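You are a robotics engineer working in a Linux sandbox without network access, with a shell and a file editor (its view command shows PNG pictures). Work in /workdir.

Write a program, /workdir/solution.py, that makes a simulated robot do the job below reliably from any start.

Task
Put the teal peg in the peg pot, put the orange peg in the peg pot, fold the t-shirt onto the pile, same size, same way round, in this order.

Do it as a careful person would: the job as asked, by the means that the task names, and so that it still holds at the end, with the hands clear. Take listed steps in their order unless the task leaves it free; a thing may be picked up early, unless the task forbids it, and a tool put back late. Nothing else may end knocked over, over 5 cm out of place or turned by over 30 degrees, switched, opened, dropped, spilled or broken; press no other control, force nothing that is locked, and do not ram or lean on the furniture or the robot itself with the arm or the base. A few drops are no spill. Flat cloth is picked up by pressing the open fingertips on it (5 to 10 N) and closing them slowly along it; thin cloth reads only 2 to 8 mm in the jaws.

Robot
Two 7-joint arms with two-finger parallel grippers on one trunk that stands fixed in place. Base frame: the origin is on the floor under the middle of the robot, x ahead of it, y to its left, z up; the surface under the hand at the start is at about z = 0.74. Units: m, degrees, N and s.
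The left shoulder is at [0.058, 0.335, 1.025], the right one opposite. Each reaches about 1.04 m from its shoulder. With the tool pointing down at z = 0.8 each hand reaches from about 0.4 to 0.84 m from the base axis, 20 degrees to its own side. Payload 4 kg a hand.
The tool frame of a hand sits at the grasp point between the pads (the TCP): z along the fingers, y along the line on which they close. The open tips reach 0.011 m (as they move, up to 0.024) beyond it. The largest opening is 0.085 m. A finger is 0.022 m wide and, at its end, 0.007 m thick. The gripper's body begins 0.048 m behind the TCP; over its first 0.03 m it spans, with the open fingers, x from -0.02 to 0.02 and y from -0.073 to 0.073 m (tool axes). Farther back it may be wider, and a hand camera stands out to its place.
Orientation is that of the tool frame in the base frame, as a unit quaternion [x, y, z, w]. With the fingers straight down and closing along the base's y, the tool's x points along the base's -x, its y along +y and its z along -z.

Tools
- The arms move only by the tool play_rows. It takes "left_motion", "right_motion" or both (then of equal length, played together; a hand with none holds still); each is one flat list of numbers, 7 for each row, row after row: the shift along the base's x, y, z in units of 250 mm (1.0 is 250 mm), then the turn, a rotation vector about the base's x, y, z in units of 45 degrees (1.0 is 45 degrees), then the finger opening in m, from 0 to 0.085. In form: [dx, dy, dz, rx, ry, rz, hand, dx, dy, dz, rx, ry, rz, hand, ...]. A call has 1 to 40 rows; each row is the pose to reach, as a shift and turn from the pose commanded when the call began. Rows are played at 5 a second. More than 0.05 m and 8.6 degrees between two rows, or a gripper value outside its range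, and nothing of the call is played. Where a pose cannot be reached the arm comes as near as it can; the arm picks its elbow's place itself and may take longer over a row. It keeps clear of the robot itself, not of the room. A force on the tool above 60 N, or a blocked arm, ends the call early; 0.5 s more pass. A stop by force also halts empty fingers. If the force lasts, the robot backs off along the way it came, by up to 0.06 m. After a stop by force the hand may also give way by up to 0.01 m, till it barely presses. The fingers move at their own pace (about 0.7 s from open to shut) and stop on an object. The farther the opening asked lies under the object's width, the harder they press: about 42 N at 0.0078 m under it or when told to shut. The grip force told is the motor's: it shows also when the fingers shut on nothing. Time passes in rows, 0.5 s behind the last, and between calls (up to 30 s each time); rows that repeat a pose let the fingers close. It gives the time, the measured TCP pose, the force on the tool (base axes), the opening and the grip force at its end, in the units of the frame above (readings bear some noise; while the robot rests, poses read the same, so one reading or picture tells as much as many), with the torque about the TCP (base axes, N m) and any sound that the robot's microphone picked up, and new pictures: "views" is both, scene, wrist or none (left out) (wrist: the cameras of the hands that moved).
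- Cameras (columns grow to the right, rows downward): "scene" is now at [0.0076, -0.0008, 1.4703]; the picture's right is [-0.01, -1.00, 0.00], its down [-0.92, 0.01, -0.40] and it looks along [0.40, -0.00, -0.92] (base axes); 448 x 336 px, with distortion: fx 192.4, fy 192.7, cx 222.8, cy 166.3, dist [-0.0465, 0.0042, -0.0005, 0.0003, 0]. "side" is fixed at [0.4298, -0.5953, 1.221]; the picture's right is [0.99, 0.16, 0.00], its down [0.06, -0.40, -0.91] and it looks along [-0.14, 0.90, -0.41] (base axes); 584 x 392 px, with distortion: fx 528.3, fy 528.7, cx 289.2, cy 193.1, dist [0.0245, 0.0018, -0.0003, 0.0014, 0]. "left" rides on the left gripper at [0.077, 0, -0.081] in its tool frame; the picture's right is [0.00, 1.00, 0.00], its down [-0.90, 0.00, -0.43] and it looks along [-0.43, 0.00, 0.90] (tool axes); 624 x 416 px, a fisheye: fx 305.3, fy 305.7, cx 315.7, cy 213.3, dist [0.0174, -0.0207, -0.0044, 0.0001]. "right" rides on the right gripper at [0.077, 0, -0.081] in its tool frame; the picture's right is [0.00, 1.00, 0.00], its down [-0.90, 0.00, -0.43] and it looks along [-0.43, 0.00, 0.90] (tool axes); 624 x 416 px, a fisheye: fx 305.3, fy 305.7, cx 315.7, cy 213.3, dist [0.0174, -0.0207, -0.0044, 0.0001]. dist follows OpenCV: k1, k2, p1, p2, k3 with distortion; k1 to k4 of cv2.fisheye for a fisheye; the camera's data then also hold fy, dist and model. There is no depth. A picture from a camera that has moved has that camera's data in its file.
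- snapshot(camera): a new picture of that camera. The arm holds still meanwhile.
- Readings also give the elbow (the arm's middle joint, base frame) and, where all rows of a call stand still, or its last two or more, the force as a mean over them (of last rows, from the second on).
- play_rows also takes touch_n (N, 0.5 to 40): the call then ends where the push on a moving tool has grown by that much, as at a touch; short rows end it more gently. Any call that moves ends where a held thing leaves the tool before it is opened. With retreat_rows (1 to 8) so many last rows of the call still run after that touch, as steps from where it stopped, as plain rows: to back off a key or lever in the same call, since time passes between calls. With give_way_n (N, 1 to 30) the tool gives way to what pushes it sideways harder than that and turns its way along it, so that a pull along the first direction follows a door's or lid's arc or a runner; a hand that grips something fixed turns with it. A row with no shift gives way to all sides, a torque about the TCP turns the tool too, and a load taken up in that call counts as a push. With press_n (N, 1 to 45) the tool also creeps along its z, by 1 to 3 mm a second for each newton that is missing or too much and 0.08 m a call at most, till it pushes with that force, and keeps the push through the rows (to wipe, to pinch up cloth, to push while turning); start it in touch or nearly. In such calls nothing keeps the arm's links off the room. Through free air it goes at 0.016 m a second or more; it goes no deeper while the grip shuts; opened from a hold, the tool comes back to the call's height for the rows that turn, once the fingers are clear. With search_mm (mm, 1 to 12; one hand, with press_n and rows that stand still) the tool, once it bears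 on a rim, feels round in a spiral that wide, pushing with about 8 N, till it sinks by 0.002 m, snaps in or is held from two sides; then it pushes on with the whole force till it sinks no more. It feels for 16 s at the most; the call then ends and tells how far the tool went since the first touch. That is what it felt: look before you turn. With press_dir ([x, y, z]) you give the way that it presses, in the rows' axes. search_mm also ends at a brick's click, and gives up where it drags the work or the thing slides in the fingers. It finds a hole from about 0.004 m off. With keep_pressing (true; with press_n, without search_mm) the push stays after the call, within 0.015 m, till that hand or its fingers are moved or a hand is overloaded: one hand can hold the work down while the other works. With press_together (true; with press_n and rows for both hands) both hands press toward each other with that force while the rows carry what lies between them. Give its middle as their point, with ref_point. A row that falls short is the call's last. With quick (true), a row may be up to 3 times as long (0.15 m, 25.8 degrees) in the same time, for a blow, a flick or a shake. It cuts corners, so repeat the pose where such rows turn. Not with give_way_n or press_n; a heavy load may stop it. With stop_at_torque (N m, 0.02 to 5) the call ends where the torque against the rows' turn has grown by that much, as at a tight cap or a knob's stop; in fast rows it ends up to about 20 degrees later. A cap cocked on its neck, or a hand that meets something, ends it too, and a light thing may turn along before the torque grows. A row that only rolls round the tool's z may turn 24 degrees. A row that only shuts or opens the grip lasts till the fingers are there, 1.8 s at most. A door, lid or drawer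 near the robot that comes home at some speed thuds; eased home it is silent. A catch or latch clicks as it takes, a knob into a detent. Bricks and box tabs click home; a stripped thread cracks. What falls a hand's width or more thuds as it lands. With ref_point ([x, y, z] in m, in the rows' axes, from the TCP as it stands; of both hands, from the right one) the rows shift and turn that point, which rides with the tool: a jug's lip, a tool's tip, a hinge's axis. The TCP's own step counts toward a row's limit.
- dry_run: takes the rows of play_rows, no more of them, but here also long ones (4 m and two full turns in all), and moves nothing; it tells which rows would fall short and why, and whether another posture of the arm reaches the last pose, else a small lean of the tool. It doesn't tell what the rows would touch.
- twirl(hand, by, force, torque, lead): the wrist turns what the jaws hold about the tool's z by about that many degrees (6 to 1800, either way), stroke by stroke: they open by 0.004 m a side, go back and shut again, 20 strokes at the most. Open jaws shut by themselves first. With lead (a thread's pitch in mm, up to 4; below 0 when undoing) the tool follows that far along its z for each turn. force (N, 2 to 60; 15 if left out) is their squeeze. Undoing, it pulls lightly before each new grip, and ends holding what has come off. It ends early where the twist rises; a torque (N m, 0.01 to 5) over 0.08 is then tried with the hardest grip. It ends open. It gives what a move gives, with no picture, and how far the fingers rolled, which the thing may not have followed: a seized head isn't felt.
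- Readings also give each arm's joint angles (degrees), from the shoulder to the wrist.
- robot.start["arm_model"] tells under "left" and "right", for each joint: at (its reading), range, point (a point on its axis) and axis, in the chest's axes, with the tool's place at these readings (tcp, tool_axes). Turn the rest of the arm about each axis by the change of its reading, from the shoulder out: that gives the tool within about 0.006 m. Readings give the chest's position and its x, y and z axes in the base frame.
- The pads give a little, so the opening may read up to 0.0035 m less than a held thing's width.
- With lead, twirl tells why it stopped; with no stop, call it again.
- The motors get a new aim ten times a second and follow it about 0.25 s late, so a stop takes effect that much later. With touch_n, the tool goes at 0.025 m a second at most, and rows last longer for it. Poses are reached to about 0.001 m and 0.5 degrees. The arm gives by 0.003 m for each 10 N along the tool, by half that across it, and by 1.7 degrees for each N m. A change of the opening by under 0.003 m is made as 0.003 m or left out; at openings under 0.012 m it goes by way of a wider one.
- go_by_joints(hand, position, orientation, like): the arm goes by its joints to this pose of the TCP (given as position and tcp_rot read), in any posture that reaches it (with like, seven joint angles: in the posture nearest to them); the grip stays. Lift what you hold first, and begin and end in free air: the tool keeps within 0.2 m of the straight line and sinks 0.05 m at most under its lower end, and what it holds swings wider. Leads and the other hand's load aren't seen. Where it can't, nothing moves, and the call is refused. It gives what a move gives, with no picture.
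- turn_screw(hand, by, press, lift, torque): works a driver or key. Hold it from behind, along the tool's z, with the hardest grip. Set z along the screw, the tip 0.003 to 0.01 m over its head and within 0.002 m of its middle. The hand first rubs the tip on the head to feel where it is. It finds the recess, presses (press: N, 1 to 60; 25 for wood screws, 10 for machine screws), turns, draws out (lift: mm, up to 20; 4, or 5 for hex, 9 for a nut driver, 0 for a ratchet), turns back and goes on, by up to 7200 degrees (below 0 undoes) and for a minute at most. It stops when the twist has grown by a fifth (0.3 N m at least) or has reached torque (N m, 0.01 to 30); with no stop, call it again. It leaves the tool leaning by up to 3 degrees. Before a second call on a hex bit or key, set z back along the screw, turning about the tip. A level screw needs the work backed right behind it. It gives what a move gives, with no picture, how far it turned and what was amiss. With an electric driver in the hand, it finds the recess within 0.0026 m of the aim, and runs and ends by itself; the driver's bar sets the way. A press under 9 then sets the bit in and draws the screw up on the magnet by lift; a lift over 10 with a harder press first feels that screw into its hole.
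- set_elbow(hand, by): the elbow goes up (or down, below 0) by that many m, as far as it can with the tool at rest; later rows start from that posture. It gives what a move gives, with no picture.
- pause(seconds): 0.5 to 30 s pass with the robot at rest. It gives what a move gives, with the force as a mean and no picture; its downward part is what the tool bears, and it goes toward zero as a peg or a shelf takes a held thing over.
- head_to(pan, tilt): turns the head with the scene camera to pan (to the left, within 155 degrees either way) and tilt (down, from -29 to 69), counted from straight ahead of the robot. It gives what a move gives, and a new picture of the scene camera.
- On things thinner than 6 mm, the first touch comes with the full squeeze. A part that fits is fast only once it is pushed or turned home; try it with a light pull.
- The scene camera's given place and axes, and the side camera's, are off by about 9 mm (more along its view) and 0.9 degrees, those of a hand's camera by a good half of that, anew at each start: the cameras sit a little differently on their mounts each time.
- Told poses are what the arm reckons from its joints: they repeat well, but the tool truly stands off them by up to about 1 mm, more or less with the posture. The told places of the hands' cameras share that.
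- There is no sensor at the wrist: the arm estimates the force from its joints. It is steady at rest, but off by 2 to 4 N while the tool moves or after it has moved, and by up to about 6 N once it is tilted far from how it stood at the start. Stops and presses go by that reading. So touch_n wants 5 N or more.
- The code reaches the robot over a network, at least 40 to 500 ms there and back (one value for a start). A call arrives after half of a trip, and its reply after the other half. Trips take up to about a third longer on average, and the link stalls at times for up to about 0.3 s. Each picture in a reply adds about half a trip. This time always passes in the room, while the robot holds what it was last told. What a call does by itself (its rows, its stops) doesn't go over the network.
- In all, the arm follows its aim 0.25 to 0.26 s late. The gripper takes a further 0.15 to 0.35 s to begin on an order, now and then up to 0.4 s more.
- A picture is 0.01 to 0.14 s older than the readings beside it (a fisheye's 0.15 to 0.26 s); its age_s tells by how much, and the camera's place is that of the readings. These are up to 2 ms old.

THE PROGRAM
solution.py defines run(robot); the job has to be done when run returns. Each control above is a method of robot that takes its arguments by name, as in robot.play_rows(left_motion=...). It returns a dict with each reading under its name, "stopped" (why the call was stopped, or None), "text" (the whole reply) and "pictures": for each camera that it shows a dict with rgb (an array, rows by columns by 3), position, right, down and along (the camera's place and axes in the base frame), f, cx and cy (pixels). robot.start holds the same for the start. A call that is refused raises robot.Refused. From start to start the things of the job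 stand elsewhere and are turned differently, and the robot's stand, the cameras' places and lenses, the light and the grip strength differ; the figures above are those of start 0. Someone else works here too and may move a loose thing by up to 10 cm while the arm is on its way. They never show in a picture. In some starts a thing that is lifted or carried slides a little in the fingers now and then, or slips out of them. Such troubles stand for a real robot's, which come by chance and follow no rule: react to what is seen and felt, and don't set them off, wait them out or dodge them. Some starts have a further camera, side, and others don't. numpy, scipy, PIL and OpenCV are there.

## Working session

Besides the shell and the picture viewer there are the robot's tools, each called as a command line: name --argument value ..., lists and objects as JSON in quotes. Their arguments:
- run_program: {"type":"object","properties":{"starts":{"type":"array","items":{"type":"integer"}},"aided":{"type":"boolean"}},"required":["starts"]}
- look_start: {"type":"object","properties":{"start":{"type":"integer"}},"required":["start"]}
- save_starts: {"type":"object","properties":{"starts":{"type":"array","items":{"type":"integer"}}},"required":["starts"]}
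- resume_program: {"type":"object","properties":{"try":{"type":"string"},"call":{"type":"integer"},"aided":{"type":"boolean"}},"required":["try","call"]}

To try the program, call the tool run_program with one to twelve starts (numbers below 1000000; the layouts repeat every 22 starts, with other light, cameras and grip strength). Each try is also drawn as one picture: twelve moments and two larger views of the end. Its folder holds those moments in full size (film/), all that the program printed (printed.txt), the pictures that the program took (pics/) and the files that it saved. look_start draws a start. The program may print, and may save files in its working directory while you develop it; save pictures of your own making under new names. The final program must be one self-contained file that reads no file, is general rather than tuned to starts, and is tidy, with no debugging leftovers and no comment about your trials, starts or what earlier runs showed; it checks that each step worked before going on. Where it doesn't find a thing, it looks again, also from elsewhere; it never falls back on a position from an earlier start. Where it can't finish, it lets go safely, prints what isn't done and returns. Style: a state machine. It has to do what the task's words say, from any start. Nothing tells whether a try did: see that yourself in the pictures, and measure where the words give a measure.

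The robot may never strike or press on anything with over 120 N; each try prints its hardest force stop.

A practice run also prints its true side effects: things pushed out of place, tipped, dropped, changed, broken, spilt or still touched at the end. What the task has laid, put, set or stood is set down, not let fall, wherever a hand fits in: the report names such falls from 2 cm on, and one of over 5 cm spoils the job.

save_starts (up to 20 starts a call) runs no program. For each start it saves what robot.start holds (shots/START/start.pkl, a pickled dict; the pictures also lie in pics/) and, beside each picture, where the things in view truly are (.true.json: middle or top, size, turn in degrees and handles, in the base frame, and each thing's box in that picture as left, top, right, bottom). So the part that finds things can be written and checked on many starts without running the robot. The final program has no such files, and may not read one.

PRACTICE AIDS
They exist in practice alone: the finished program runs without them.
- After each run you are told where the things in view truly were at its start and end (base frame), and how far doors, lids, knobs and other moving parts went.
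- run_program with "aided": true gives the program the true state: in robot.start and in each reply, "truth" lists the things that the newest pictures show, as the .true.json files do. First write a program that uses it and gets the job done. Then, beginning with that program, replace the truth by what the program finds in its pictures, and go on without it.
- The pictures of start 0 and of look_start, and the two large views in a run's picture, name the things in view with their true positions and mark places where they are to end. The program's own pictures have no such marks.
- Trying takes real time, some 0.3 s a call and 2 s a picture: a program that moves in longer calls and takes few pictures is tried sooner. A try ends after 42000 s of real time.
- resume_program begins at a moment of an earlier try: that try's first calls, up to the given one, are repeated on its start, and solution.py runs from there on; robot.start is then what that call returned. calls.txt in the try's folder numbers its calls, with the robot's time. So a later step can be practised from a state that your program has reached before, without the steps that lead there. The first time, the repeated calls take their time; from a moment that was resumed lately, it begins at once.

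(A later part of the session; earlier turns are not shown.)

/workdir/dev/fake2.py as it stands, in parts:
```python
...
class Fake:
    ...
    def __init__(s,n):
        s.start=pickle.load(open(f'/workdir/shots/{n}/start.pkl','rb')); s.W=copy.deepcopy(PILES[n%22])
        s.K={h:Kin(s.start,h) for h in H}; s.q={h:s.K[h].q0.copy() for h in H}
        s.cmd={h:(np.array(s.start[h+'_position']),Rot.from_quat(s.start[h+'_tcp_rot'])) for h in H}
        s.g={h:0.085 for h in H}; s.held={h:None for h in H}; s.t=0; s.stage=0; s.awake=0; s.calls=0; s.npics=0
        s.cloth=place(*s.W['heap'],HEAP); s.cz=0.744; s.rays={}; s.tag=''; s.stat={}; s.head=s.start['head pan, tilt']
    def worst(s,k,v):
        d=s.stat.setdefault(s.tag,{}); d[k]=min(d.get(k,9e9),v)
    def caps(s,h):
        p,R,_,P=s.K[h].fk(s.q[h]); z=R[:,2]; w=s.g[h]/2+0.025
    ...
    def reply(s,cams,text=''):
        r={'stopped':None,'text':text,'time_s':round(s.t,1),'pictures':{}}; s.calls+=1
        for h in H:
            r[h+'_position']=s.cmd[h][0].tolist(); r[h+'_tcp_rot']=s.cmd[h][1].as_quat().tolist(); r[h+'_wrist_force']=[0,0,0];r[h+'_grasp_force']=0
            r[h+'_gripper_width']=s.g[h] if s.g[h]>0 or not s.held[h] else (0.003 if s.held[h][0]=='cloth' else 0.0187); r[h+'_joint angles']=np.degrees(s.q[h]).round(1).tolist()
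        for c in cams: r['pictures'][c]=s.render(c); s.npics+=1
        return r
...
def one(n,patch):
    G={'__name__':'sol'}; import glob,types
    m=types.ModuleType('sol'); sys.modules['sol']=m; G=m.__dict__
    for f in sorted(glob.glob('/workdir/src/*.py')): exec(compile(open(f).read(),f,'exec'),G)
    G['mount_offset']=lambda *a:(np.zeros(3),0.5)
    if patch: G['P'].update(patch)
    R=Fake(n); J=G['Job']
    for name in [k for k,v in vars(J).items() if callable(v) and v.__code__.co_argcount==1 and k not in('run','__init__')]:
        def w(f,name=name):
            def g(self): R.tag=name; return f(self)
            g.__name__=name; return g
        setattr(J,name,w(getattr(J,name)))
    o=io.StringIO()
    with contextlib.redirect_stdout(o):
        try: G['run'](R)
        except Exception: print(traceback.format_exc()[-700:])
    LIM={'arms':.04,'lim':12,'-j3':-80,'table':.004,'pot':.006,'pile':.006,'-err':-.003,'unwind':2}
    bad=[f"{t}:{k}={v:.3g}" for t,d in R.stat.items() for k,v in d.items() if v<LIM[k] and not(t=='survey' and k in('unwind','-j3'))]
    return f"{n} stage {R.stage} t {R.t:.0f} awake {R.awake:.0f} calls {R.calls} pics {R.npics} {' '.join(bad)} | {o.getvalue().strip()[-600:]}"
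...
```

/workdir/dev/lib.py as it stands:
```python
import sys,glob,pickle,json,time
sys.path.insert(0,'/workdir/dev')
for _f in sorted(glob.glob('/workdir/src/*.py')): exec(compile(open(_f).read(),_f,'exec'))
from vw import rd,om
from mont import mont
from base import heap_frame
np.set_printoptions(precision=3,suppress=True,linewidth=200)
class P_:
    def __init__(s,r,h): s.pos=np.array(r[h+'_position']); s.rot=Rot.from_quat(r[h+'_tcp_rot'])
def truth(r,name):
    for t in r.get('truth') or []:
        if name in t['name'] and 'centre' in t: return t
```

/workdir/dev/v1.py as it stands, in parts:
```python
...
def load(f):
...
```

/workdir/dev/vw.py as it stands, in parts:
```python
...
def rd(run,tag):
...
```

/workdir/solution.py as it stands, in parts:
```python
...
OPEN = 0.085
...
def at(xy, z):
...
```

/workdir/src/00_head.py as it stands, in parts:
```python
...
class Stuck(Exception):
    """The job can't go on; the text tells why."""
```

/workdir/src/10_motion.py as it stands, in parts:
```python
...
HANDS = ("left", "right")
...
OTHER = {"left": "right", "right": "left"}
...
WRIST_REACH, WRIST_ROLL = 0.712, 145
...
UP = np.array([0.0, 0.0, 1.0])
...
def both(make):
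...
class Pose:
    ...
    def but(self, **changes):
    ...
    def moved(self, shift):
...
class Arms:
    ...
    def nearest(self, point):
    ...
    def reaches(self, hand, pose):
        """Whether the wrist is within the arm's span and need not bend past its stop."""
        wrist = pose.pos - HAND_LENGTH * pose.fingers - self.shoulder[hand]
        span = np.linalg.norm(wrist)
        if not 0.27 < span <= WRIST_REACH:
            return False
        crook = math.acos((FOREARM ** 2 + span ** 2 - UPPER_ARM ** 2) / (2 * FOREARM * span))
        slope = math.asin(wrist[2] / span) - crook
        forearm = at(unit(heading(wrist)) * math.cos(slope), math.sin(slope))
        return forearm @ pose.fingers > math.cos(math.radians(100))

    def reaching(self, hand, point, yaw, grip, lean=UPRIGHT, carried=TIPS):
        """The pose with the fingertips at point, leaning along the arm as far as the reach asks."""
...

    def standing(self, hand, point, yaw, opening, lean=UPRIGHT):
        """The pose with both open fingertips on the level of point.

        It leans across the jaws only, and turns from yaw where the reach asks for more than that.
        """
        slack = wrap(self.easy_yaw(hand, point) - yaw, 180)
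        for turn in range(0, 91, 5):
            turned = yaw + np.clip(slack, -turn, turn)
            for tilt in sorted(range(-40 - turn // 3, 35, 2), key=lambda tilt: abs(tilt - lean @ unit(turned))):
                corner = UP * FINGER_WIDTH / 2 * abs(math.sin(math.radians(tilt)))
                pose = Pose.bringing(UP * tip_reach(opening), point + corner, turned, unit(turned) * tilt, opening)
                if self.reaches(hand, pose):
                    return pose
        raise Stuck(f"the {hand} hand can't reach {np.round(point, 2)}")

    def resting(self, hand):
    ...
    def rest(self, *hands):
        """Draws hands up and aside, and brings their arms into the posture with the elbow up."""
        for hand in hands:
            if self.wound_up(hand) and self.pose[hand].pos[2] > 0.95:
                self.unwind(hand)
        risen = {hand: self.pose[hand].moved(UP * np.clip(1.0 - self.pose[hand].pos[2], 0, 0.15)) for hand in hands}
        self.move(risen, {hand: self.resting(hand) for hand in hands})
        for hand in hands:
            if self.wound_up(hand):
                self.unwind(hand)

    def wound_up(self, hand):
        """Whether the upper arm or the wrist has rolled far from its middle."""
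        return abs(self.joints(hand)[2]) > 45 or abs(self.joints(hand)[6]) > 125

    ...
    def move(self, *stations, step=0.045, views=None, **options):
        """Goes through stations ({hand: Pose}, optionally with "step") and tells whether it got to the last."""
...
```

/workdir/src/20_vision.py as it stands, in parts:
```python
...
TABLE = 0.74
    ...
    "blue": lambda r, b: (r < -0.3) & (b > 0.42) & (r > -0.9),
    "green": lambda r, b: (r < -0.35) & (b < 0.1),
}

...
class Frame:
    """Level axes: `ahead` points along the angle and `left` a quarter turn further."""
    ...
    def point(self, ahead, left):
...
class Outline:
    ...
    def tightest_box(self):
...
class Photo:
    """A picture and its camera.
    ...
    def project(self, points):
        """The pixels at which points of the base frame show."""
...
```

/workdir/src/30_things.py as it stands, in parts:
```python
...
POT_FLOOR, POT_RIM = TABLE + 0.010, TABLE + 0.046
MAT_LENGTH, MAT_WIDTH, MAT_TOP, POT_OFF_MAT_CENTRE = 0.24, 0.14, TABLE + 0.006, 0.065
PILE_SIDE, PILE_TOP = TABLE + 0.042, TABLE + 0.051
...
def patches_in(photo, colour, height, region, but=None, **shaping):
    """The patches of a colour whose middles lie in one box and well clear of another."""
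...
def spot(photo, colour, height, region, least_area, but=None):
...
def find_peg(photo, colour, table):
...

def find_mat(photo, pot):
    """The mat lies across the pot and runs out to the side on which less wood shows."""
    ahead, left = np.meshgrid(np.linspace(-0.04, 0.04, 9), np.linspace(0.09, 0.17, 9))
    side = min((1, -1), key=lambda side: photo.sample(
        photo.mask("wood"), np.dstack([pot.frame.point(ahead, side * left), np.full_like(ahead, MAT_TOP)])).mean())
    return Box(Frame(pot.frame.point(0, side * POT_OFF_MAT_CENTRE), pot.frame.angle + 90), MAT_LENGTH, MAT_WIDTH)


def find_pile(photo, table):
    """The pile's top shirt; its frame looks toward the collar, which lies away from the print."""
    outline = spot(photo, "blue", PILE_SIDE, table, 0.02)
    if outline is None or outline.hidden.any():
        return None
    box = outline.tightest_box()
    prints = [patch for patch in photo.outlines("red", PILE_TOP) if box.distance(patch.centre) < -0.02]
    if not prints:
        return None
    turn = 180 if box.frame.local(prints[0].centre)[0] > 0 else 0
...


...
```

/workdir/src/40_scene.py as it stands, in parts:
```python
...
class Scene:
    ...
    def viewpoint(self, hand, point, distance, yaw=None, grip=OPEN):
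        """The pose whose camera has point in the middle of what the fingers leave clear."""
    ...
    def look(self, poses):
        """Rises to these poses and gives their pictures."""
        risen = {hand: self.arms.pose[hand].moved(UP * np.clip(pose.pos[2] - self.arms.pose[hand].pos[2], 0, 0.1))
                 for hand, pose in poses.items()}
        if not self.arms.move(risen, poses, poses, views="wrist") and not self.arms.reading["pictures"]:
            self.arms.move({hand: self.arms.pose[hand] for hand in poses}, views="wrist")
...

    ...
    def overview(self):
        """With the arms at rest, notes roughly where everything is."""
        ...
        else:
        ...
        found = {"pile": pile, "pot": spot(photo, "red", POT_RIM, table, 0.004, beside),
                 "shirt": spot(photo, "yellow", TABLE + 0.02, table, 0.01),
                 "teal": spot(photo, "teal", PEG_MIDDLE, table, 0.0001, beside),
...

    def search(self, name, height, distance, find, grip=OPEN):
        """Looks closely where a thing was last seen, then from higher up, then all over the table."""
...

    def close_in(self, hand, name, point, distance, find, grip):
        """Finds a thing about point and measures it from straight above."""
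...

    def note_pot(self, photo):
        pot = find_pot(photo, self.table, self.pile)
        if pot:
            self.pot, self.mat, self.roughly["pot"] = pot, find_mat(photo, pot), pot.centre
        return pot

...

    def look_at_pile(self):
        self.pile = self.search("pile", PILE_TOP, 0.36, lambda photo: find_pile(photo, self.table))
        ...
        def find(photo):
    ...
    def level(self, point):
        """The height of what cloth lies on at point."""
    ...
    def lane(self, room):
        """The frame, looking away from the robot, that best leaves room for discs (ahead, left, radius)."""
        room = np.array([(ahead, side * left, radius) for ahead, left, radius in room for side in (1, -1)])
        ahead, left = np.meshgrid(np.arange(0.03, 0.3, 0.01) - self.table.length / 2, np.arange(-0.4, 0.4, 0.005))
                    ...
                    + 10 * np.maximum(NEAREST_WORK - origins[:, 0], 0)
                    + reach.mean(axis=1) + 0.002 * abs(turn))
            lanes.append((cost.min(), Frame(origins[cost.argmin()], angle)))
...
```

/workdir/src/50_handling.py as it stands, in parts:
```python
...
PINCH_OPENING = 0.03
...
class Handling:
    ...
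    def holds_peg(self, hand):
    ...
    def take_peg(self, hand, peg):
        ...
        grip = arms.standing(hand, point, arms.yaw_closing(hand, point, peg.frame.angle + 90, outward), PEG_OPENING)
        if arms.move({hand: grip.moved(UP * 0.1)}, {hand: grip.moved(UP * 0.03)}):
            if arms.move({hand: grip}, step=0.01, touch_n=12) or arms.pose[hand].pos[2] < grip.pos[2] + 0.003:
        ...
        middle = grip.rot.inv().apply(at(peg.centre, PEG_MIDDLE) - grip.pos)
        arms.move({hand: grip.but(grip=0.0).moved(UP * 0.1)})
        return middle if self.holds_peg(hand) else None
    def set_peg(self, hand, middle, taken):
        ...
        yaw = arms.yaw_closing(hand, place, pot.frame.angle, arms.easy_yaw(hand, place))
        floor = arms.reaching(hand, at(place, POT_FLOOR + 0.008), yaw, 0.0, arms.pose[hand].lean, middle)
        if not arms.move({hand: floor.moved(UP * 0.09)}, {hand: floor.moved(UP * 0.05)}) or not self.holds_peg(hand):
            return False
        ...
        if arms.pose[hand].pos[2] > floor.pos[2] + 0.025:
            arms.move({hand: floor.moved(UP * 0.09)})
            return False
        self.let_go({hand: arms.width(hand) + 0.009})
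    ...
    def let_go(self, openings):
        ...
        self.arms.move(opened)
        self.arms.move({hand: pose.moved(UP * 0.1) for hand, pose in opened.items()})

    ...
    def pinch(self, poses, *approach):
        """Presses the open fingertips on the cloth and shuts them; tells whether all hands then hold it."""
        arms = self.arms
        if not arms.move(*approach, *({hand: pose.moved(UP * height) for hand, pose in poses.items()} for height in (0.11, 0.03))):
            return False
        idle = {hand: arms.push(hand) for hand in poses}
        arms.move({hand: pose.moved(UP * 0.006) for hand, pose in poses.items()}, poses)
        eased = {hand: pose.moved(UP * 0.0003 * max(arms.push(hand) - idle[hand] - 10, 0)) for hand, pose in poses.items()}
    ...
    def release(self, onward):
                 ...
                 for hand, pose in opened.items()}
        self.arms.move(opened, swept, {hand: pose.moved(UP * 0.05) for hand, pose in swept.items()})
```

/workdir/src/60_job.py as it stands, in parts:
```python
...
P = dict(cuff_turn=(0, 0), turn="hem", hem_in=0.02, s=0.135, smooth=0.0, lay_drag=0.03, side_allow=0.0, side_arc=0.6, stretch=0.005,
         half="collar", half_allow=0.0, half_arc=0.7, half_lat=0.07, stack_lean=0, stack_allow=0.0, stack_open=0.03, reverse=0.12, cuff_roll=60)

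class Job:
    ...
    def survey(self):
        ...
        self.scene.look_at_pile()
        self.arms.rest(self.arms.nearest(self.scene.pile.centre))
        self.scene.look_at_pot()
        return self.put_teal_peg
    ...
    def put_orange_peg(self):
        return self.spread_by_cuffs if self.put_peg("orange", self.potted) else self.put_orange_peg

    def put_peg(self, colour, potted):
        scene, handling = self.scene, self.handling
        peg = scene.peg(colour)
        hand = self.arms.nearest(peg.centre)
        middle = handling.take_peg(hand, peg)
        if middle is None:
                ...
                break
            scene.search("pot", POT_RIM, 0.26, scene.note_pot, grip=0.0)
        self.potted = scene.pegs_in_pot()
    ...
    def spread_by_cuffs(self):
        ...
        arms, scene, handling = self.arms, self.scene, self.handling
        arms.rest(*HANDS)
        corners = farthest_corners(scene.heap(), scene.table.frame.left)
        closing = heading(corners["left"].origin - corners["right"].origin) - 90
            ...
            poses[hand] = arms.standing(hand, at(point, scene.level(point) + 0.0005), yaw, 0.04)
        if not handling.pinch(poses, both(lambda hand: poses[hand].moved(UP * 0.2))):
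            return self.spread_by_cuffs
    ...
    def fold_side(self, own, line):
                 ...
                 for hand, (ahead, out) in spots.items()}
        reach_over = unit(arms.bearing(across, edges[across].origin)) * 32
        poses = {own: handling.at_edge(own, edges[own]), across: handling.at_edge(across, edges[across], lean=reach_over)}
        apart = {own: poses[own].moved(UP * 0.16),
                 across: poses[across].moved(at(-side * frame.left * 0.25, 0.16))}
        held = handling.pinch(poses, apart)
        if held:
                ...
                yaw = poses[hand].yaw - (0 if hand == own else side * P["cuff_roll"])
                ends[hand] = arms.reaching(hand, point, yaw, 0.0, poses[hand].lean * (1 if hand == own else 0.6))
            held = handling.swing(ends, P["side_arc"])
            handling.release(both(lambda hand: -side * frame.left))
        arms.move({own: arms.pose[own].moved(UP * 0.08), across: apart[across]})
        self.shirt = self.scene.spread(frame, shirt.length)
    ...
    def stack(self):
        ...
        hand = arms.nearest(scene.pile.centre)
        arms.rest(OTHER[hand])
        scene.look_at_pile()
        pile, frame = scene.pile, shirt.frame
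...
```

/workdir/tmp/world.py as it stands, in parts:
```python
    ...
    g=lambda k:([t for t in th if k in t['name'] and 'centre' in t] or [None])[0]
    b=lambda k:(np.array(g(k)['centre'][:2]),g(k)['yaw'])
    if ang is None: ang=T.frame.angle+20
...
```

```bash
cd /workdir; cat > tmp/v.py <<'EOF'
import sys; sys.path.insert(0,'dev')
from lib import *
for n in (0,2,6,7,8,9,13,19,24,28,29,30):
    S=rd(f'006_start{n}','start'); m=truth(S,'mat'); fr=Frame(np.array(m['centre'][:2]),m['yaw'])
    a,l=np.meshgrid(np.linspace(-.06,.06,13),np.linspace(-.11,.11,23)); pts=np.dstack([fr.point(a,l),np.full_like(a,.746)])
    out=[]
    for tag,c in (('head','scene'),('sv3','left'),('teal_above','left')):
        r=rd(f'006_start{n}',tag); ph=Photo(r['pictures'][c]); uv=ph.project(pts).astype(np.float32)
        v=[cv2.remap(t.astype(np.float32),uv[...,0],uv[...,1],1).ravel() for t in (*ph.tint,ph.rgb[...,1])]
        k=(v[0]<-0.1)&(v[0]>-0.6)&(v[2]>60)
        out.append(f"r {np.percentile(v[0][k],[20,50,80])} b {np.percentile(v[1][k],[20,50,80])} g {np.median(v[2][k]):.0f}" if k.any() else '')
    print(n,' | '.join(out))
EOF
python3 tmp/v.py; python3 - <<'EOF'
import json,glob
for f in glob.glob('/workdir/shots/21/pics/*.true.json'): print(f,[(t['name'],t.get('centre'),t.get('yaw')) for t in json.load(open(f))['things']])
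EOF
```

```text
0 r [-0.297 -0.278 -0.248] b [0.36  0.383 0.393] g 107 | r [-0.287 -0.268 -0.256] b [0.35  0.361 0.374] g 99 | r [-0.333 -0.309 -0.277] b [0.374 0.395 0.409] g 93
2 r [-0.265 -0.24  -0.173] b [0.338 0.357 0.367] g 91 | r [-0.245 -0.231 -0.193] b [0.316 0.343 0.352] g 89 | r [-0.279 -0.267 -0.256] b [0.36  0.369 0.375] g 110
6 r [-0.278 -0.266 -0.253] b [0.35  0.36  0.366] g 133 | r [-0.287 -0.266 -0.251] b [0.334 0.348 0.369] g 120 | r [-0.292 -0.268 -0.247] b [0.337 0.361 0.382] g 118
7 r [-0.267 -0.245 -0.216] b [0.334 0.355 0.364] g 112 | r [-0.255 -0.244 -0.225] b [0.323 0.334 0.348] g 115 | r [-0.276 -0.261 -0.234] b [0.342 0.356 0.368] g 112
8 r [-0.277 -0.245 -0.155] b [0.313 0.356 0.371] g 86 | r [-0.276 -0.266 -0.236] b [0.348 0.359 0.367] g 73 | r [-0.31  -0.278 -0.214] b [0.337 0.374 0.391] g 80
9 r [-0.292 -0.277 -0.249] b [0.351 0.364 0.379] g 103 | r [-0.281 -0.257 -0.233] b [0.318 0.341 0.354] g 99 | r [-0.296 -0.279 -0.253] b [0.338 0.357 0.371] g 97
13 r [-0.277 -0.265 -0.222] b [0.359 0.372 0.378] g 112 | r [-0.247 -0.237 -0.211] b [0.323 0.337 0.345] g 109 | r [-0.279 -0.271 -0.261] b [0.364 0.371 0.377] g 117
19 r [-0.286 -0.272 -0.241] b [0.355 0.371 0.379] g 93 | r [-0.27  -0.258 -0.243] b [0.352 0.361 0.369] g 99 | r [-0.307 -0.29  -0.266] b [0.369 0.388 0.397] g 91
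24 r [-0.261 -0.239 -0.209] b [0.333 0.352 0.362] g 124 | r [-0.254 -0.243 -0.226] b [0.32  0.332 0.345] g 100 | r [-0.281 -0.269 -0.243] b [0.354 0.367 0.379] g 119
28 r [-0.265 -0.257 -0.225] b [0.326 0.348 0.356] g 119 | r [-0.289 -0.271 -0.251] b [0.334 0.351 0.366] g 115 | r [-0.28  -0.271 -0.253] b [0.338 0.355 0.364] g 132
29 r [-0.268 -0.248 -0.223] b [0.343 0.359 0.37 ] g 111 | r [-0.267 -0.253 -0.229] b [0.341 0.353 0.366] g 90 | r [-0.281 -0.266 -0.233] b [0.348 0.366 0.377] g 105
30 r [-0.278 -0.251 -0.172] b [0.33  0.352 0.37 ] g 96 | r [-0.271 -0.247 -0.223] b [0.333 0.346 0.365] g 82 | r [-0.281 -0.26  -0.202] b [0.331 0.359 0.375] g 94
/workdir/shots/21/pics/000_side.true.json [('teal peg', [0.519, 0.437, 0.748], -60.0), ('peg pot', None, -83.0), ('orange peg', [0.624, 0.519, 0.753], -47.0), ('yellow t-shirt', [0.648, 0.234, 0.775], None), ('folded blue t-shirt', [0.563, -0.138, 0.78], -61.0), ('folded green t-shirt', [0.569, -0.133, 0.759], -64.0), ('clothes board', [0.565, -0.131, 0.744], -62.0)]
/workdir/shots/21/pics/000_scene.true.json [('teal peg', [0.519, 0.437, 0.748], -60.0), ('peg pot', None, -83.0), ('orange peg', [0.624, 0.519, 0.753], -47.0), ('yellow t-shirt', [0.648, 0.234, 0.775], None), ('folded blue t-shirt', [0.563, -0.138, 0.78], -61.0), ('folded green t-shirt', [0.569, -0.133, 0.759], -64.0), ('clothes board', [0.565, -0.131, 0.744], -62.0)]
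/workdir/shots/21/pics/000_right.true.json [('teal peg', [0.519, 0.437, 0.748], -60.0), ('peg pot', None, -83.0), ('orange peg', [0.624, 0.519, 0.753], -47.0), ('yellow t-shirt', [0.648, 0.234, 0.775], None), ('folded blue t-shirt', [0.563, -0.138, 0.78], -61.0), ('folded green t-shirt', [0.569, -0.133, 0.759], -64.0), ('clothes board', [0.565, -0.131, 0.744], -62.0)]
/workdir/shots/21/pics/000_left.true.json [('teal peg', [0.519, 0.437, 0.748], -60.0), ('peg pot', None, -83.0), ('orange peg', [0.624, 0.519, 0.753], -47.0), ('yellow t-shirt', [0.648, 0.234, 0.775], None), ('folded blue t-shirt', [0.563, -0.138, 0.78], -61.0), ('folded green t-shirt', [0.569, -0.133, 0.759], -64.0), ('clothes board', [0.565, -0.131, 0.744], -62.0)]
```

```bash
cd /workdir; python3 - <<'EOF'
s=open('src/20_vision.py').read()
s=s.replace('''    "green": lambda r, b: (r < -0.35) & (b < 0.1),
''','''    "slate": lambda r, b: (abs(r + 0.27) < 0.08) & (abs(b - 0.36) < 0.07),
''')
open('src/20_vision.py','w').write(s)
s=open('src/30_things.py').read()
a=s.index('def find_mat');b=s.index('def find_pile')
s=s[:a]+'''def find_mat(photo, table):
    patches = patches_in(photo, "slate", MAT_TOP, table, join=3, trim=5)
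    return patches[0].tightest_box() if patches and patches[0].area > 0.004 else None


'''+s[b:]
s=s.replace("MAT_LENGTH, MAT_WIDTH, MAT_TOP, POT_OFF_MAT_CENTRE = 0.24, 0.14, TABLE + 0.006, 0.065","MAT_TOP = TABLE + 0.006")
open('src/30_things.py','w').write(s)
s=open('src/40_scene.py').read()
s=s.replace('''            self.pot, self.mat, self.roughly["pot"] = pot, find_mat(photo, pot), pot.centre
''','''            self.pot = pot
''')
s=s.replace('''                 "shirt": spot(photo, "yellow"''','''                 "mat": find_mat(photo, table), "shirt": spot(photo, "yellow"''')
s=s.replace('''    def look_at_pile(self):''','''    def look_at_mat(self):
        """The mat under the pot is no obstacle, but a step that spoils a pinch."""
        place = self.roughly.get("mat", self.pot.centre)
        self.mat = self.close_in(self.arms.nearest(place), "mat", at(place, MAT_TOP), 0.36,
                                 lambda photo: find_mat(photo, self.table), OPEN) or self.pot

    def look_at_pile(self):''')
open('src/40_scene.py','w').write(s)
s=open('src/60_job.py').read()
s=s.replace('''        return self.spread_by_cuffs if self.put_peg("orange", self.potted) else self.put_orange_peg
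''','''        if not self.put_peg("orange", self.potted):
            return self.put_orange_peg
        self.scene.look_at_mat()
        return self.spread_by_cuffs
''')
open('src/60_job.py','w').write(s)
s=open('tmp/world.py').read()
s=s.replace("b=lambda k:(np.array(g(k)['centre'][:2]),g(k)['yaw'])","b=lambda k:(np.array(g(k)['centre'][:2]),g(k)['yaw']) if g(k) else (np.array([0.78,0.67]) if 'pot' in k else np.array([0.72,0.68]),-83)")
open('tmp/world.py','w').write(s)
EOF
python3 tmp/world.py | tail -1; export OMP_NUM_THREADS=1; time python3 dev/fake2.py "[0,2]"
```

```text
21 (array([0.78, 0.67]), -83) (array([0.72, 0.68]), -83) [-0.017 -0.058]
0 stage 6 t 191 awake 57 calls 74 pics 21 fold_first_side:-err=-0.0226 fold_first_side:-j3=-87.4 fold_second_side:-err=-0.0427 fold_second_side:lim=7.16 | on pile [-0.11609347 -0.09641174] [0.11565704 0.09618152] 0.23032308388684772 0.19060638662041615 0.04387455744352564
2 stage 6 t 189 awake 55 calls 75 pics 21 fold_first_side:-err=-0.0189 fold_first_side:arms=0.0301 fold_first_side:lim=6.99 fold_second_side:-err=-0.0192 fold_second_side:lim=10.9 fold_second_side:-j3=-98.3 fold_across:lim=9.31 fold_across:-j3=-93.4 stack:lim=3.38 stack:-j3=-101 stack:pot=-0.00194 inspect:-j3=-110 inspect:unwind=1 | on pile [-0.11609087 -0.09607851] [0.11580997 0.0971252 ] 0.22998689357506172 0.19042446441665628 0.04388922298701946
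real	0m5.888s
user	0m9.494s
sys	0m0.703s
```

```bash
cd /workdir; python3 - <<'EOF'
s=open('src/60_job.py').read()
s=s.replace('''                 across: poses[across].moved(at(-side * frame.left * 0.25, 0.16))}''','''                 across: arms.reaching(across, at(frame.point(cuff, -side * 0.08), TABLE + 0.2), poses[across].yaw, PINCH_OPENING)}''')
s=s.replace("poses[hand].lean * (1 if hand == own else 0.6))","poses[hand].lean * (1 if hand == own else 0.3))")
open('src/60_job.py','w').write(s)
s=open('dev/fake2.py').read()
s=s.replace("        for c in cams: r['pictures']","        if os.environ.get('V'): sys.stderr.write(f\"{s.tag[:14]:14s} \"+' | '.join(f\"{np.round(s.cmd[h][0],2)} {np.degrees(s.q[h]).round().astype(int)}\" for h in H)+'\\n')\n        for c in cams: r['pictures']")
open('dev/fake2.py','w').write(s)
EOF
export OMP_NUM_THREADS=1; V=1 python3 dev/fake2.py "[2]" 2>&1 | tail -48 | cut -c1-170
```

```text
spread_by_cuff [0.35 0.52 1.06] [-33   6   1  98   0  76   1] | [ 0.35 -0.52  1.06] [-33   6   0  98   0  76   1]
spread_by_cuff [0.35 0.52 1.06] [-33   6   1  98   0  76   1] | [ 0.45 -0.15  1.02] [  5  20 -28  90  10  72  -9]
spread_by_cuff [ 0.4  -0.07  0.79] [ 32  50 -30  88  30  50 -19] | [ 0.51 -0.23  0.79] [  8  40  -6 103   6  38 -71]
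spread_by_cuff [ 0.4  -0.07  0.76] [ 33  52 -29  89  31  47 -21] | [ 0.51 -0.23  0.76] [  9  43  -5 104   7  34 -72]
spread_by_cuff [ 0.4  -0.07  0.76] [ 33  52 -29  89  31  47 -21] | [ 0.51 -0.23  0.76] [  9  43  -5 104   7  34 -72]
spread_by_cuff [0.31 0.29 1.11] [ 10  -8   0 102   0  86 -99] | [ 0.31 -0.14  1.11] [  34    1   -3   94    0   85 -127]
spread_by_cuff [0.46 0.29 0.78] [  7  37   2 114  -3  29 -93] | [ 0.46 -0.14  0.78] [  27   40    2  106   -3   34 -113]
spread_by_cuff [0.46 0.29 0.83] [  8  31   3 112  -2  37 -93] | [ 0.46 -0.14  0.83] [  27   35    3  104   -2   41 -114]
spread_by_cuff [0.45 0.2  1.02] [  19   16    1   93    0   71 -108] | [ 0.45 -0.05  1.02] [  37   25    2   80   -1   75 -126]
turn_over      [0.33 0.19 0.79] [  25   28   -1  132    1   21 -118] | [ 0.33 -0.04  0.79] [  46   34    0  115    0   31 -136]
turn_over      [0.33 0.19 0.76] [  26   33   -1  133    2   14 -118] | [ 0.33 -0.04  0.76] [  46   38    0  116    0   26 -136]
turn_over      [0.33 0.19 0.76] [  26   33   -1  133    2   14 -118] | [ 0.33 -0.04  0.76] [  46   38    0  116    0   26 -136]
turn_over      [0.28 0.22 1.22] [  22  -13   -2   85   -1  100 -114] | [ 0.28 -0.02  1.22] [  51    5   -4   69    0   98 -145]
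turn_over      [0.75 0.22 0.78] [ 10  70   5  35  -5  75 -97] | [ 0.74 -0.02  0.78] [  25   70    3   36   -3   64 -113]
turn_over      [0.77 0.22 0.83] [ 10  67   5  33  -5  76 -97] | [ 0.77 -0.02  0.83] [  24   70    3   28   -4   70 -113]
turn_over      [0.53 0.22 1.02] [  16   25    5   79   -2   76 -101] | [ 0.53 -0.02  1.02] [  35   37    3   60   -2   84 -122]
fold_first_sid [0.73 0.26 0.79] [  2  65 -12  44  11  72 -11] | [0.42 0.3  0.8 ] [ 62  55  -7  75  41  28 -57]
fold_first_sid [0.73 0.26 0.76] [  2  67 -12  45  12  68 -11] | [0.42 0.3  0.77] [ 63  58  -5  76  42  24 -60]
fold_first_sid [0.73 0.26 0.76] [  2  67 -12  45  12  68 -11] | [0.42 0.3  0.77] [ 63  58  -5  76  42  24 -60]
fold_first_sid [0.74 0.14 0.78] [ 13  72 -11  32  11  76 -18] | [0.43 0.09 0.78] [ 45  47  -8  92  14  34 -82]
fold_first_sid [0.74 0.12 0.83] [ 14  68 -11  32  11  79 -20] | [0.43 0.07 0.83] [ 42  40 -10  94  13  38 -79]
fold_first_sid [0.74 0.12 0.91] [ 15  66 -11  20  10  92 -19] | [0.43 0.02 0.96] [ 25  35 -31  79  18  71 -18]
fold_first_sid [0.54 0.22 1.02] [ 21  27  13  77  -6  77 -98] | [ 0.54 -0.02  1.02] [  32   38   -1   57    0   85 -123]
fold_second_si [ 0.42 -0.1   0.8 ] [ 67  41  18 116  26  -8 -43] | [ 0.73 -0.06  0.79] [ 19  70 -14  32  15  74 -27]
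fold_second_si [ 0.42 -0.1   0.77] [ 68  46  20 116  25 -13 -43] | [ 0.73 -0.06  0.76] [ 19  72 -14  34  15  71 -28]
fold_second_si [ 0.42 -0.1   0.77] [ 68  46  20 116  25 -12 -43] | [ 0.73 -0.06  0.76] [ 19  72 -14  34  15  71 -28]
fold_second_si [0.43 0.11 0.78] [ 25  36  -6 119   8  15 -57] | [0.73 0.05 0.78] [ 27  72 -13  34  16  62 -36]
fold_second_si [0.43 0.13 0.83] [ 19  29 -10 119   7  23 -54] | [0.73 0.07 0.83] [ 29  69 -13  31  16  65 -37]
fold_second_si [0.43 0.18 0.96] [ -1  21 -31 100  12  62   7] | [0.73 0.07 0.91] [ 30  67 -13  20  16  77 -35]
fold_second_si [0.54 0.22 1.02] [  11   27   -2   77    1   76 -103] | [ 0.54 -0.02  1.02] [ 62  57  89  59 -60 105 -90]
fold_across    [0.34 0.18 0.8 ] [  7  29 -14 134 -19  15 -90] | [0.34 0.03 0.8 ] [ 93  66  83 116 -82  78 -68]
fold_across    [0.34 0.18 0.77] [  6  35 -15 135 -20   8 -89] | [0.34 0.03 0.77] [ 92  69  80 117 -86  77 -66]
fold_across    [0.34 0.18 0.77] [  6  35 -15 135 -20   8 -89] | [0.34 0.03 0.77] [ 92  69  80 117 -86  77 -66]
fold_across    [0.75 0.17 0.78] [  7  71  -1  34 -11  74 -94] | [0.75 0.02 0.78] [ 37  81  74  33 -87  81 -94]
fold_across    [0.78 0.17 0.83] [  7  68  -1  31 -11  75 -95] | [0.77 0.02 0.83] [ 35  77  75  31 -87  81 -94]
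fold_across    [0.67 0.22 1.02] [ 12  46   4  42  -3  92 -99] | [ 0.65 -0.03  1.02] [ 44  62  86  33 -72 107 -98]
stack          [0.35 0.52 1.06] [-31   6   3  98   0  76   1] | [ 0.65 -0.03  1.02] [ 44  62  86  33 -72 107 -98]
stack          [0.35 0.52 1.06] [-31   6   3  98   0  76   1] | [ 0.49 -0.54  1.06] [ 15  39  82  76 -39  96  35]
stack          [0.35 0.52 1.06] [-31   6   3  98   0  76   1] | [0.55 0.1  0.8 ] [  66   79   87   56  -79   93 -100]
stack          [0.35 0.52 1.06] [-31   6   3  98   0  76   1] | [0.55 0.1  0.77] [ 66  82  86  58 -81  91 -99]
stack          [0.35 0.52 1.06] [-31   6   3  98   0  76   1] | [0.55 0.1  0.77] [ 66  82  86  58 -81  91 -99]
stack          [0.35 0.52 1.06] [-31   6   3  98   0  76   1] | [ 0.64 -0.6   1.08] [ -6  57  88  35 -70 110 -66]
stack          [0.35 0.52 1.06] [-31   6   3  98   0  76   1] | [ 0.4  -0.51  0.83] [ 22  66  93 118 -68  81 -16]
stack          [0.35 0.52 1.06] [-31   6   3  98   0  76   1] | [ 0.38 -0.5   0.88] [ 25  61  99 119 -60  84 -16]
inspect        [0.35 0.52 1.06] [-31   6   3  98   0  76   1] | [ 0.49 -0.54  1.08] [ 14  39  82  72 -39  99  33]
inspect        [0.35 0.52 1.06] [-31   6   3  98   0  76   1] | [ 0.35 -0.52  1.06] [-33   6   1  98   0  76   1]
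inspect        [0.35 0.52 1.06] [-31   6   3  98   0  76   1] | [ 0.35 -0.52  1.06] [-33   6   1  98   0  76   1]
2 stage 6 t 187 awake 55 calls 75 pics 21 fold_first_side:-err=-0.0189 fold_first_side:arms=0.0301 fold_first_side:lim=10.4 fold_second_side:-err=-0.0192 fold_second_side
```

```bash
cd /workdir; python3 - <<'EOF'
import re
s=open('src/10_motion.py').read()
s=s.replace('''    def standing(self''','''    def raised(self, height, poses):
        """These poses, that much higher."""
        return {hand: self.reaching(hand, pose.tips + UP * height, pose.yaw, pose.grip, pose.lean)
                for hand, pose in poses.items()}

    def rising(self, hands, level):
        """The way straight up from where these hands are, toward that level."""
        return {hand: self.raised(np.clip(level - self.pose[hand].pos[2], 0, 0.12), {hand: self.pose[hand]})[hand]
                for hand in hands}

    def standing(self''')
s=s.replace('''        risen = {hand: self.pose[hand].moved(UP * np.clip(1.0 - self.pose[hand].pos[2], 0, 0.15)) for hand in hands}
        self.move(risen, {hand''','''        self.move(self.rising(hands, 1.0), {hand''')
s=s.replace("if not 0.27 < span <= WRIST_REACH:","if not 0.28 < span <= WRIST_REACH:")
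open('src/10_motion.py','w').write(s)
s=open('src/40_scene.py').read()
s=s.replace('''        risen = {hand: self.arms.pose[hand].moved(UP * np.clip(pose.pos[2] - self.arms.pose[hand].pos[2], 0, 0.1))
                 for hand, pose in poses.items()}
        if not self.arms.move(risen, poses''','''        if not self.arms.move(self.arms.rising(poses, 0.92), poses''')
s=s.replace('''        room = np.array([(ahead, side * left, radius) for ahead, left, radius in room for side in (1, -1)])''','''        room = np.array([(ahead, share * left, radius) for ahead, left, radius in room for share in np.linspace(-1, 1, 6)])''')
s=s.replace("+ reach.mean(axis=1) +","+ reach.max(axis=1) +")
open('src/40_scene.py','w').write(s)
s=open('src/50_handling.py').read()
s=s.replace("if arms.move({hand: grip.moved(UP * 0.1)}, {hand: grip.moved(UP * 0.03)}):","if arms.move(arms.raised(0.1, {hand: grip}), arms.raised(0.03, {hand: grip})):")
s=s.replace("arms.move({hand: grip.but(grip=0.0).moved(UP * 0.1)})","arms.move(arms.raised(0.1, {hand: arms.pose[hand]}))")
s=s.replace('''        floor = arms.reaching(hand, at(place, POT_FLOOR + 0.008), yaw, 0.0, arms.pose[hand].lean, middle)
        if not arms.move({hand: floor.moved(UP * 0.09)}, {hand: floor.moved(UP * 0.05)}) or not self.holds_peg(hand):''','''        floor = arms.reaching(hand, at(place, POT_FLOOR + 0.008), yaw, 0.0, arms.pose[hand].lean, middle)
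        if not arms.move(arms.raised(0.09, {hand: floor}), arms.raised(0.05, {hand: floor})) or not self.holds_peg(hand):''')
s=s.replace("arms.move({hand: floor.moved(UP * 0.09)})\n","arms.move(arms.raised(0.09, {hand: floor}))\n")
s=s.replace("self.arms.move({hand: pose.moved(UP * 0.1) for hand, pose in opened.items()})","self.arms.move(self.arms.raised(0.1, opened))")
s=s.replace("*({hand: pose.moved(UP * height) for hand, pose in poses.items()} for height in (0.11, 0.03))):","arms.raised(0.11, poses), arms.raised(0.03, poses)):")
s=s.replace("arms.move({hand: pose.moved(UP * 0.006) for hand, pose in poses.items()}, poses)","arms.move(arms.raised(0.006, poses), poses)")
s=s.replace("{hand: pose.moved(UP * 0.05) for hand, pose in swept.items()})","self.arms.raised(0.05, swept))")
open('src/50_handling.py','w').write(s)
s=open('src/60_job.py').read()
s=s.replace("both(lambda hand: poses[hand].moved(UP * 0.2))","arms.raised(0.2, poses)")
s=s.replace("apart = {own: poses[own].moved(UP * 0.16),","apart = {own: arms.raised(0.16, poses)[own],")
s=s.replace("arms.move({own: arms.pose[own].moved(UP * 0.08), across: apart[across]})","arms.move({**arms.rising([own], 0.92), across: apart[across]})")
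open('src/60_job.py','w').write(s)
EOF
export OMP_NUM_THREADS=1; python3 dev/fake2.py "range(22)" 2>&1 | sed 's/on pile.*//' | cut -c1-600
```

```text
0 stage 6 t 197 awake 57 calls 75 pics 21 stack:unwind=1 | 
1 stage 6 t 181 awake 53 calls 74 pics 21  | 
2 stage 6 t 187 awake 54 calls 74 pics 21 fold_second_side:arms=0.0236 | 
3 stage 6 t 196 awake 54 calls 75 pics 21 put_teal_peg:arms=-0.08 put_orange_peg:arms=-0.0903 spread_by_cuffs:arms=-0.0225 turn_over:lim=4.21 fold_second_side:arms=-0.0711 stack:unwind=1 | 
4 stage 6 t 190 awake 54 calls 75 pics 21 fold_second_side:arms=0.00471 stack:unwind=1 | 
5 stage 6 t 187 awake 52 calls 75 pics 21 put_teal_peg:pot=0.00461 spread_by_cuffs:unwind=1 | 
6 stage 6 t 201 awake 58 calls 76 pics 21 put_orange_peg:lim=5.1 spread_by_cuffs:unwind=1 turn_over:lim=10.4 fold_second_side:arms=-0.00324 stack:unwind=1 | 
7 stage 6 t 189 awake 54 calls 75 pics 21 fold_second_side:arms=0.00971 stack:unwind=1 | 
8 stage 6 t 181 awake 54 calls 74 pics 21  | 
9 stage 6 t 182 awake 53 calls 74 pics 21 fold_second_side:arms=-0.00619 | 
10 stage 6 t 181 awake 53 calls 74 pics 21  | 
11 stage 6 t 206 awake 58 calls 76 pics 21 put_teal_peg:arms=-0.0804 put_orange_peg:arms=-0.0871 spread_by_cuffs:arms=-0.0233 fold_second_side:arms=0.0136 stack:unwind=1 inspect:unwind=1 | 
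12 stage 6 t 188 awake 53 calls 74 pics 21  | 
13 stage 6 t 184 awake 53 calls 74 pics 21  | 
14 stage 1 t 95 awake 13 calls 40 pics 11 spread_by_cuffs:arms=0.0361 turn_over:arms=-0.0419 | Stuck: the right hand can't reach [0.92 0.37 0.77]
15 stage 6 t 196 awake 53 calls 75 pics 21 put_teal_peg:arms=-0.0765 put_orange_peg:arms=-0.0893 spread_by_cuffs:arms=-0.0538 fold_second_side:arms=-0.0282 stack:unwind=1 | 
16 stage 6 t 187 awake 57 calls 74 pics 21  | 
17 stage 6 t 185 awake 53 calls 74 pics 21 fold_second_side:arms=0.00274 | 
18 stage 6 t 199 awake 57 calls 75 pics 21 fold_second_side:arms=0.00437 stack:unwind=1 | 
19 stage 6 t 180 awake 54 calls 74 pics 21  | 
20 stage 6 t 182 awake 54 calls 74 pics 21  | 
21 stage 6 t 203 awake 53 calls 75 pics 21 spread_by_cuffs:arms=-0.0214 fold_first_side:arms=-0.00657 inspect:unwind=1 | 
```

```bash
cd /workdir; python3 - <<'EOF'
s=open('src/10_motion.py').read()
s=s.replace("range(-40 - turn // 3, 35, 2)","range(-46 - turn // 4, 35, 2)")
s=s.replace('''    def wound_up(self, hand):''','''    def make_way_for(self, hand):
        if np.linalg.norm(self.pose[OTHER[hand]].pos - self.resting(OTHER[hand]).pos) > 0.02:
            self.rest(OTHER[hand])

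    def wound_up(self, hand):''')
open('src/10_motion.py','w').write(s)
s=open('src/40_scene.py').read()
a=s.index('    def search(');b=s.index('    def note_pot(')
s=s[:a]+'''    def search(self, name, height, distance, find, hand=None, grip=OPEN):
        """Looks closely where a thing was last seen; failing that, with the head and by the other things."""
        for attempt in range(3):
            if attempt:
                self.overview()
            names = [name, "pot", "mat", "shirt"] if attempt or name not in self.roughly else [name]
            for place in [self.roughly[other] for other in dict.fromkeys(names) if other in self.roughly]:
                thing = self.close_in(hand or self.arms.nearest(place), name, at(place, height), distance, find, grip)
                if thing:
                    return thing
        raise Stuck(f"the {name} can't be found")

    def close_in(self, hand, name, point, distance, find, grip=OPEN):
        """Finds a thing about point, if need be from higher up, and measures it from straight above."""
        self.arms.make_way_for(hand)
        farther = 0.0
        for _ in range(4):
            photo, = self.look({hand: self.viewpoint(hand, point, distance + farther, grip=grip)})
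            thing = find(photo)
            if thing:
                self.roughly[name] = thing.centre
                if not farther and np.linalg.norm(thing.centre - point[:2]) < 0.3 * distance:
                    break
                point, farther = at(thing.centre, point[2]), 0.0
            elif farther:
                break
            else:
                farther = 0.14
        return thing

    def peg(self, colour, hand):
        return self.search(colour, PEG_MIDDLE, 0.24, lambda photo: find_peg(photo, colour, self.table), hand)

'''+s[b:]
s=s.replace("lambda photo: find_mat(photo, self.table), OPEN)","lambda photo: find_mat(photo, self.table))")
open('src/40_scene.py','w').write(s)
s=open('src/50_handling.py').read()
s=s.replace("if not arms.move(*approach, arms.raised(0.11, poses), arms.raised(0.03, poses)):","if not arms.move(*approach or [arms.raised(0.11, poses)], arms.raised(0.03, poses)):")
open('src/50_handling.py','w').write(s)
s=open('src/60_job.py').read()
s=s.replace('''        self.arms.rest(self.arms.nearest(self.scene.pile.centre))
''','')
s=s.replace('''        peg = scene.peg(colour)
        hand = self.arms.nearest(peg.centre)
''','''        hand = self.arms.nearest(scene.pot.centre)
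        peg = scene.peg(colour, hand)
''')
s=s.replace('scene.search("pot", POT_RIM, 0.26, scene.note_pot, grip=0.0)','scene.search("pot", POT_RIM, 0.26, scene.note_pot, hand, grip=0.0)')
s=s.replace("        arms.rest(OTHER[hand])\n","")
s=s.replace("        arms.rest(*HANDS)\n        corners","        corners")
s=s.replace("edges[across].origin)) * 32","edges[across].origin)) * P['cross_lean']").replace("cuff_roll=60","cuff_roll=60, cross_lean=36")
s=s.replace("across: arms.reaching(across, at(frame.point(cuff, -side * 0.08), TABLE + 0.2), poses[across].yaw, PINCH_OPENING)}","across: arms.reaching(across, at(frame.point(cuff, -side * 0.1), TABLE + 0.08), poses[across].yaw, PINCH_OPENING, poses[across].lean / 2)}")
s=s.replace("held = handling.pinch(poses, apart)","held = handling.pinch(poses, apart, arms.raised(0.05, poses))")
open('src/60_job.py','w').write(s)
s=open('dev/fake2.py').read()
s=s.replace("d=s.stat.setdefault(s.tag,{}); d[k]=min(d.get(k,9e9),v)","d=s.stat.setdefault(s.tag,{}); \n        if v<d.get(k,9e9): d[k]=v; s.info[s.tag,k]=f\"(c{s.calls} \"+' '.join(f'{np.round(s.cmd[h][0],2)}' if k!='lim' else f'{np.degrees(s.q[h]).round().astype(int)}' for h in H)+')'")
s=s.replace("s.stat={};","s.stat={}; s.info={};").replace('''f"{t}:{k}={v:.3g}"''','''f"{t}:{k}={v:.3g}{R.info[t,k] if k!='unwind' else ''}"''')
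open('dev/fake2.py','w').write(s)
EOF
export OMP_NUM_THREADS=1; python3 dev/fake2.py "range(22)" 2>&1 | sed 's/on pile.*//;s/  */ /g' | cut -c1-600
```

```text
0 stage 6 t 198 awake 57 calls 75 pics 21 stack:unwind=1 | 
1 stage 6 t 182 awake 53 calls 74 pics 21 | 
2 stage 6 t 188 awake 54 calls 74 pics 21 fold_second_side:arms=0.0378(c51 [ 0.43 -0.31 0.82] [ 0.74 -0.25 0.81]) | 
3 stage 6 t 192 awake 54 calls 75 pics 21 turn_over:lim=0.000671(c40 [ 62 20 -10 50 4 98 -175] [-14 -12 -3 85 -1 100 -64]) fold_second_side:arms=-0.0408(c51 [ 0.46 -0.41 0.82] [ 0.76 -0.3 0.81]) stack:unwind=1 | 
4 stage 6 t 190 awake 54 calls 75 pics 21 fold_second_side:arms=0.00656(c51 [ 0.45 -0.31 0.82] [ 0.75 -0.24 0.81]) stack:unwind=1 | 
5 stage 6 t 182 awake 52 calls 73 pics 21 put_teal_peg:pot=0.00461(c14 [0.55 0.27 0.77] [ 0.35 -0.52 1.06]) | 
6 stage 6 t 201 awake 58 calls 76 pics 21 put_orange_peg:lim=5.1(c20 [ 39 32 -12 139 45 25 -170] [-33 6 0 98 0 76 1]) spread_by_cuffs:unwind=1 turn_over:lim=10.4(c41 [ 44 4 -17 70 1 98 -165] [ 17 -9 -4 82 -1 99 -97]) fold_second_side:arms=0.00743(c52 [ 0.47 -0.26 0.82] [ 0.76 -0.14 0.81]) stack:unwind=1 | 
7 stage 6 t 189 awake 54 calls 75 pics 21 fold_second_side:arms=0.0102(c51 [ 0.44 -0.31 0.82] [ 0.75 -0.24 0.81]) stack:unwind=1 | 
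8 stage 6 t 181 awake 54 calls 74 pics 21 | 
9 stage 6 t 182 awake 53 calls 74 pics 21 fold_second_side:arms=0.0107(c51 [ 0.49 -0.37 0.82] [ 0.8 -0.33 0.82]) | 
10 stage 6 t 182 awake 53 calls 74 pics 21 | 
11 stage 6 t 201 awake 58 calls 75 pics 21 fold_second_side:arms=0.0241(c51 [ 0.41 -0.37 0.82] [ 0.73 -0.34 0.81]) stack:unwind=1 | 
12 stage 6 t 188 awake 53 calls 74 pics 21 | 
13 stage 6 t 184 awake 53 calls 74 pics 21 | 
14 stage 1 t 90 awake 13 calls 38 pics 11 spread_by_cuffs:arms=0.0358(c30 [0.62 0.33 0.76] [0.8 0.32 0.76]) turn_over:arms=-0.0418(c35 [0.46 0.25 0.83] [0.66 0.13 0.84]) | Stuck: the right hand can't reach [0.92 0.37 0.77]
15 stage 6 t 192 awake 53 calls 75 pics 21 fold_second_side:arms=-0.00787(c51 [ 0.47 -0.39 0.82] [ 0.78 -0.33 0.81]) stack:unwind=1 | 
16 stage 6 t 188 awake 57 calls 74 pics 21 | 
17 stage 6 t 186 awake 53 calls 74 pics 21 fold_second_side:arms=0.0188(c51 [ 0.49 -0.36 0.82] [ 0.8 -0.31 0.82]) | 
18 stage 6 t 200 awake 57 calls 75 pics 21 fold_second_side:arms=0.0139(c51 [ 0.42 -0.36 0.82] [ 0.74 -0.32 0.81]) stack:unwind=1 | 
19 stage 6 t 181 awake 54 calls 74 pics 21 | 
20 stage 6 t 183 awake 54 calls 74 pics 21 | 
21 stage 6 t 201 awake 53 calls 74 pics 21 spread_by_cuffs:arms=-0.0215(c31 [0.55 0.29 0.76] [0.69 0.17 0.76]) fold_first_side:arms=-0.00794(c46 [0.83 0.33 0.8 ] [0.52 0.37 0.82]) inspect:unwind=1 | 
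```

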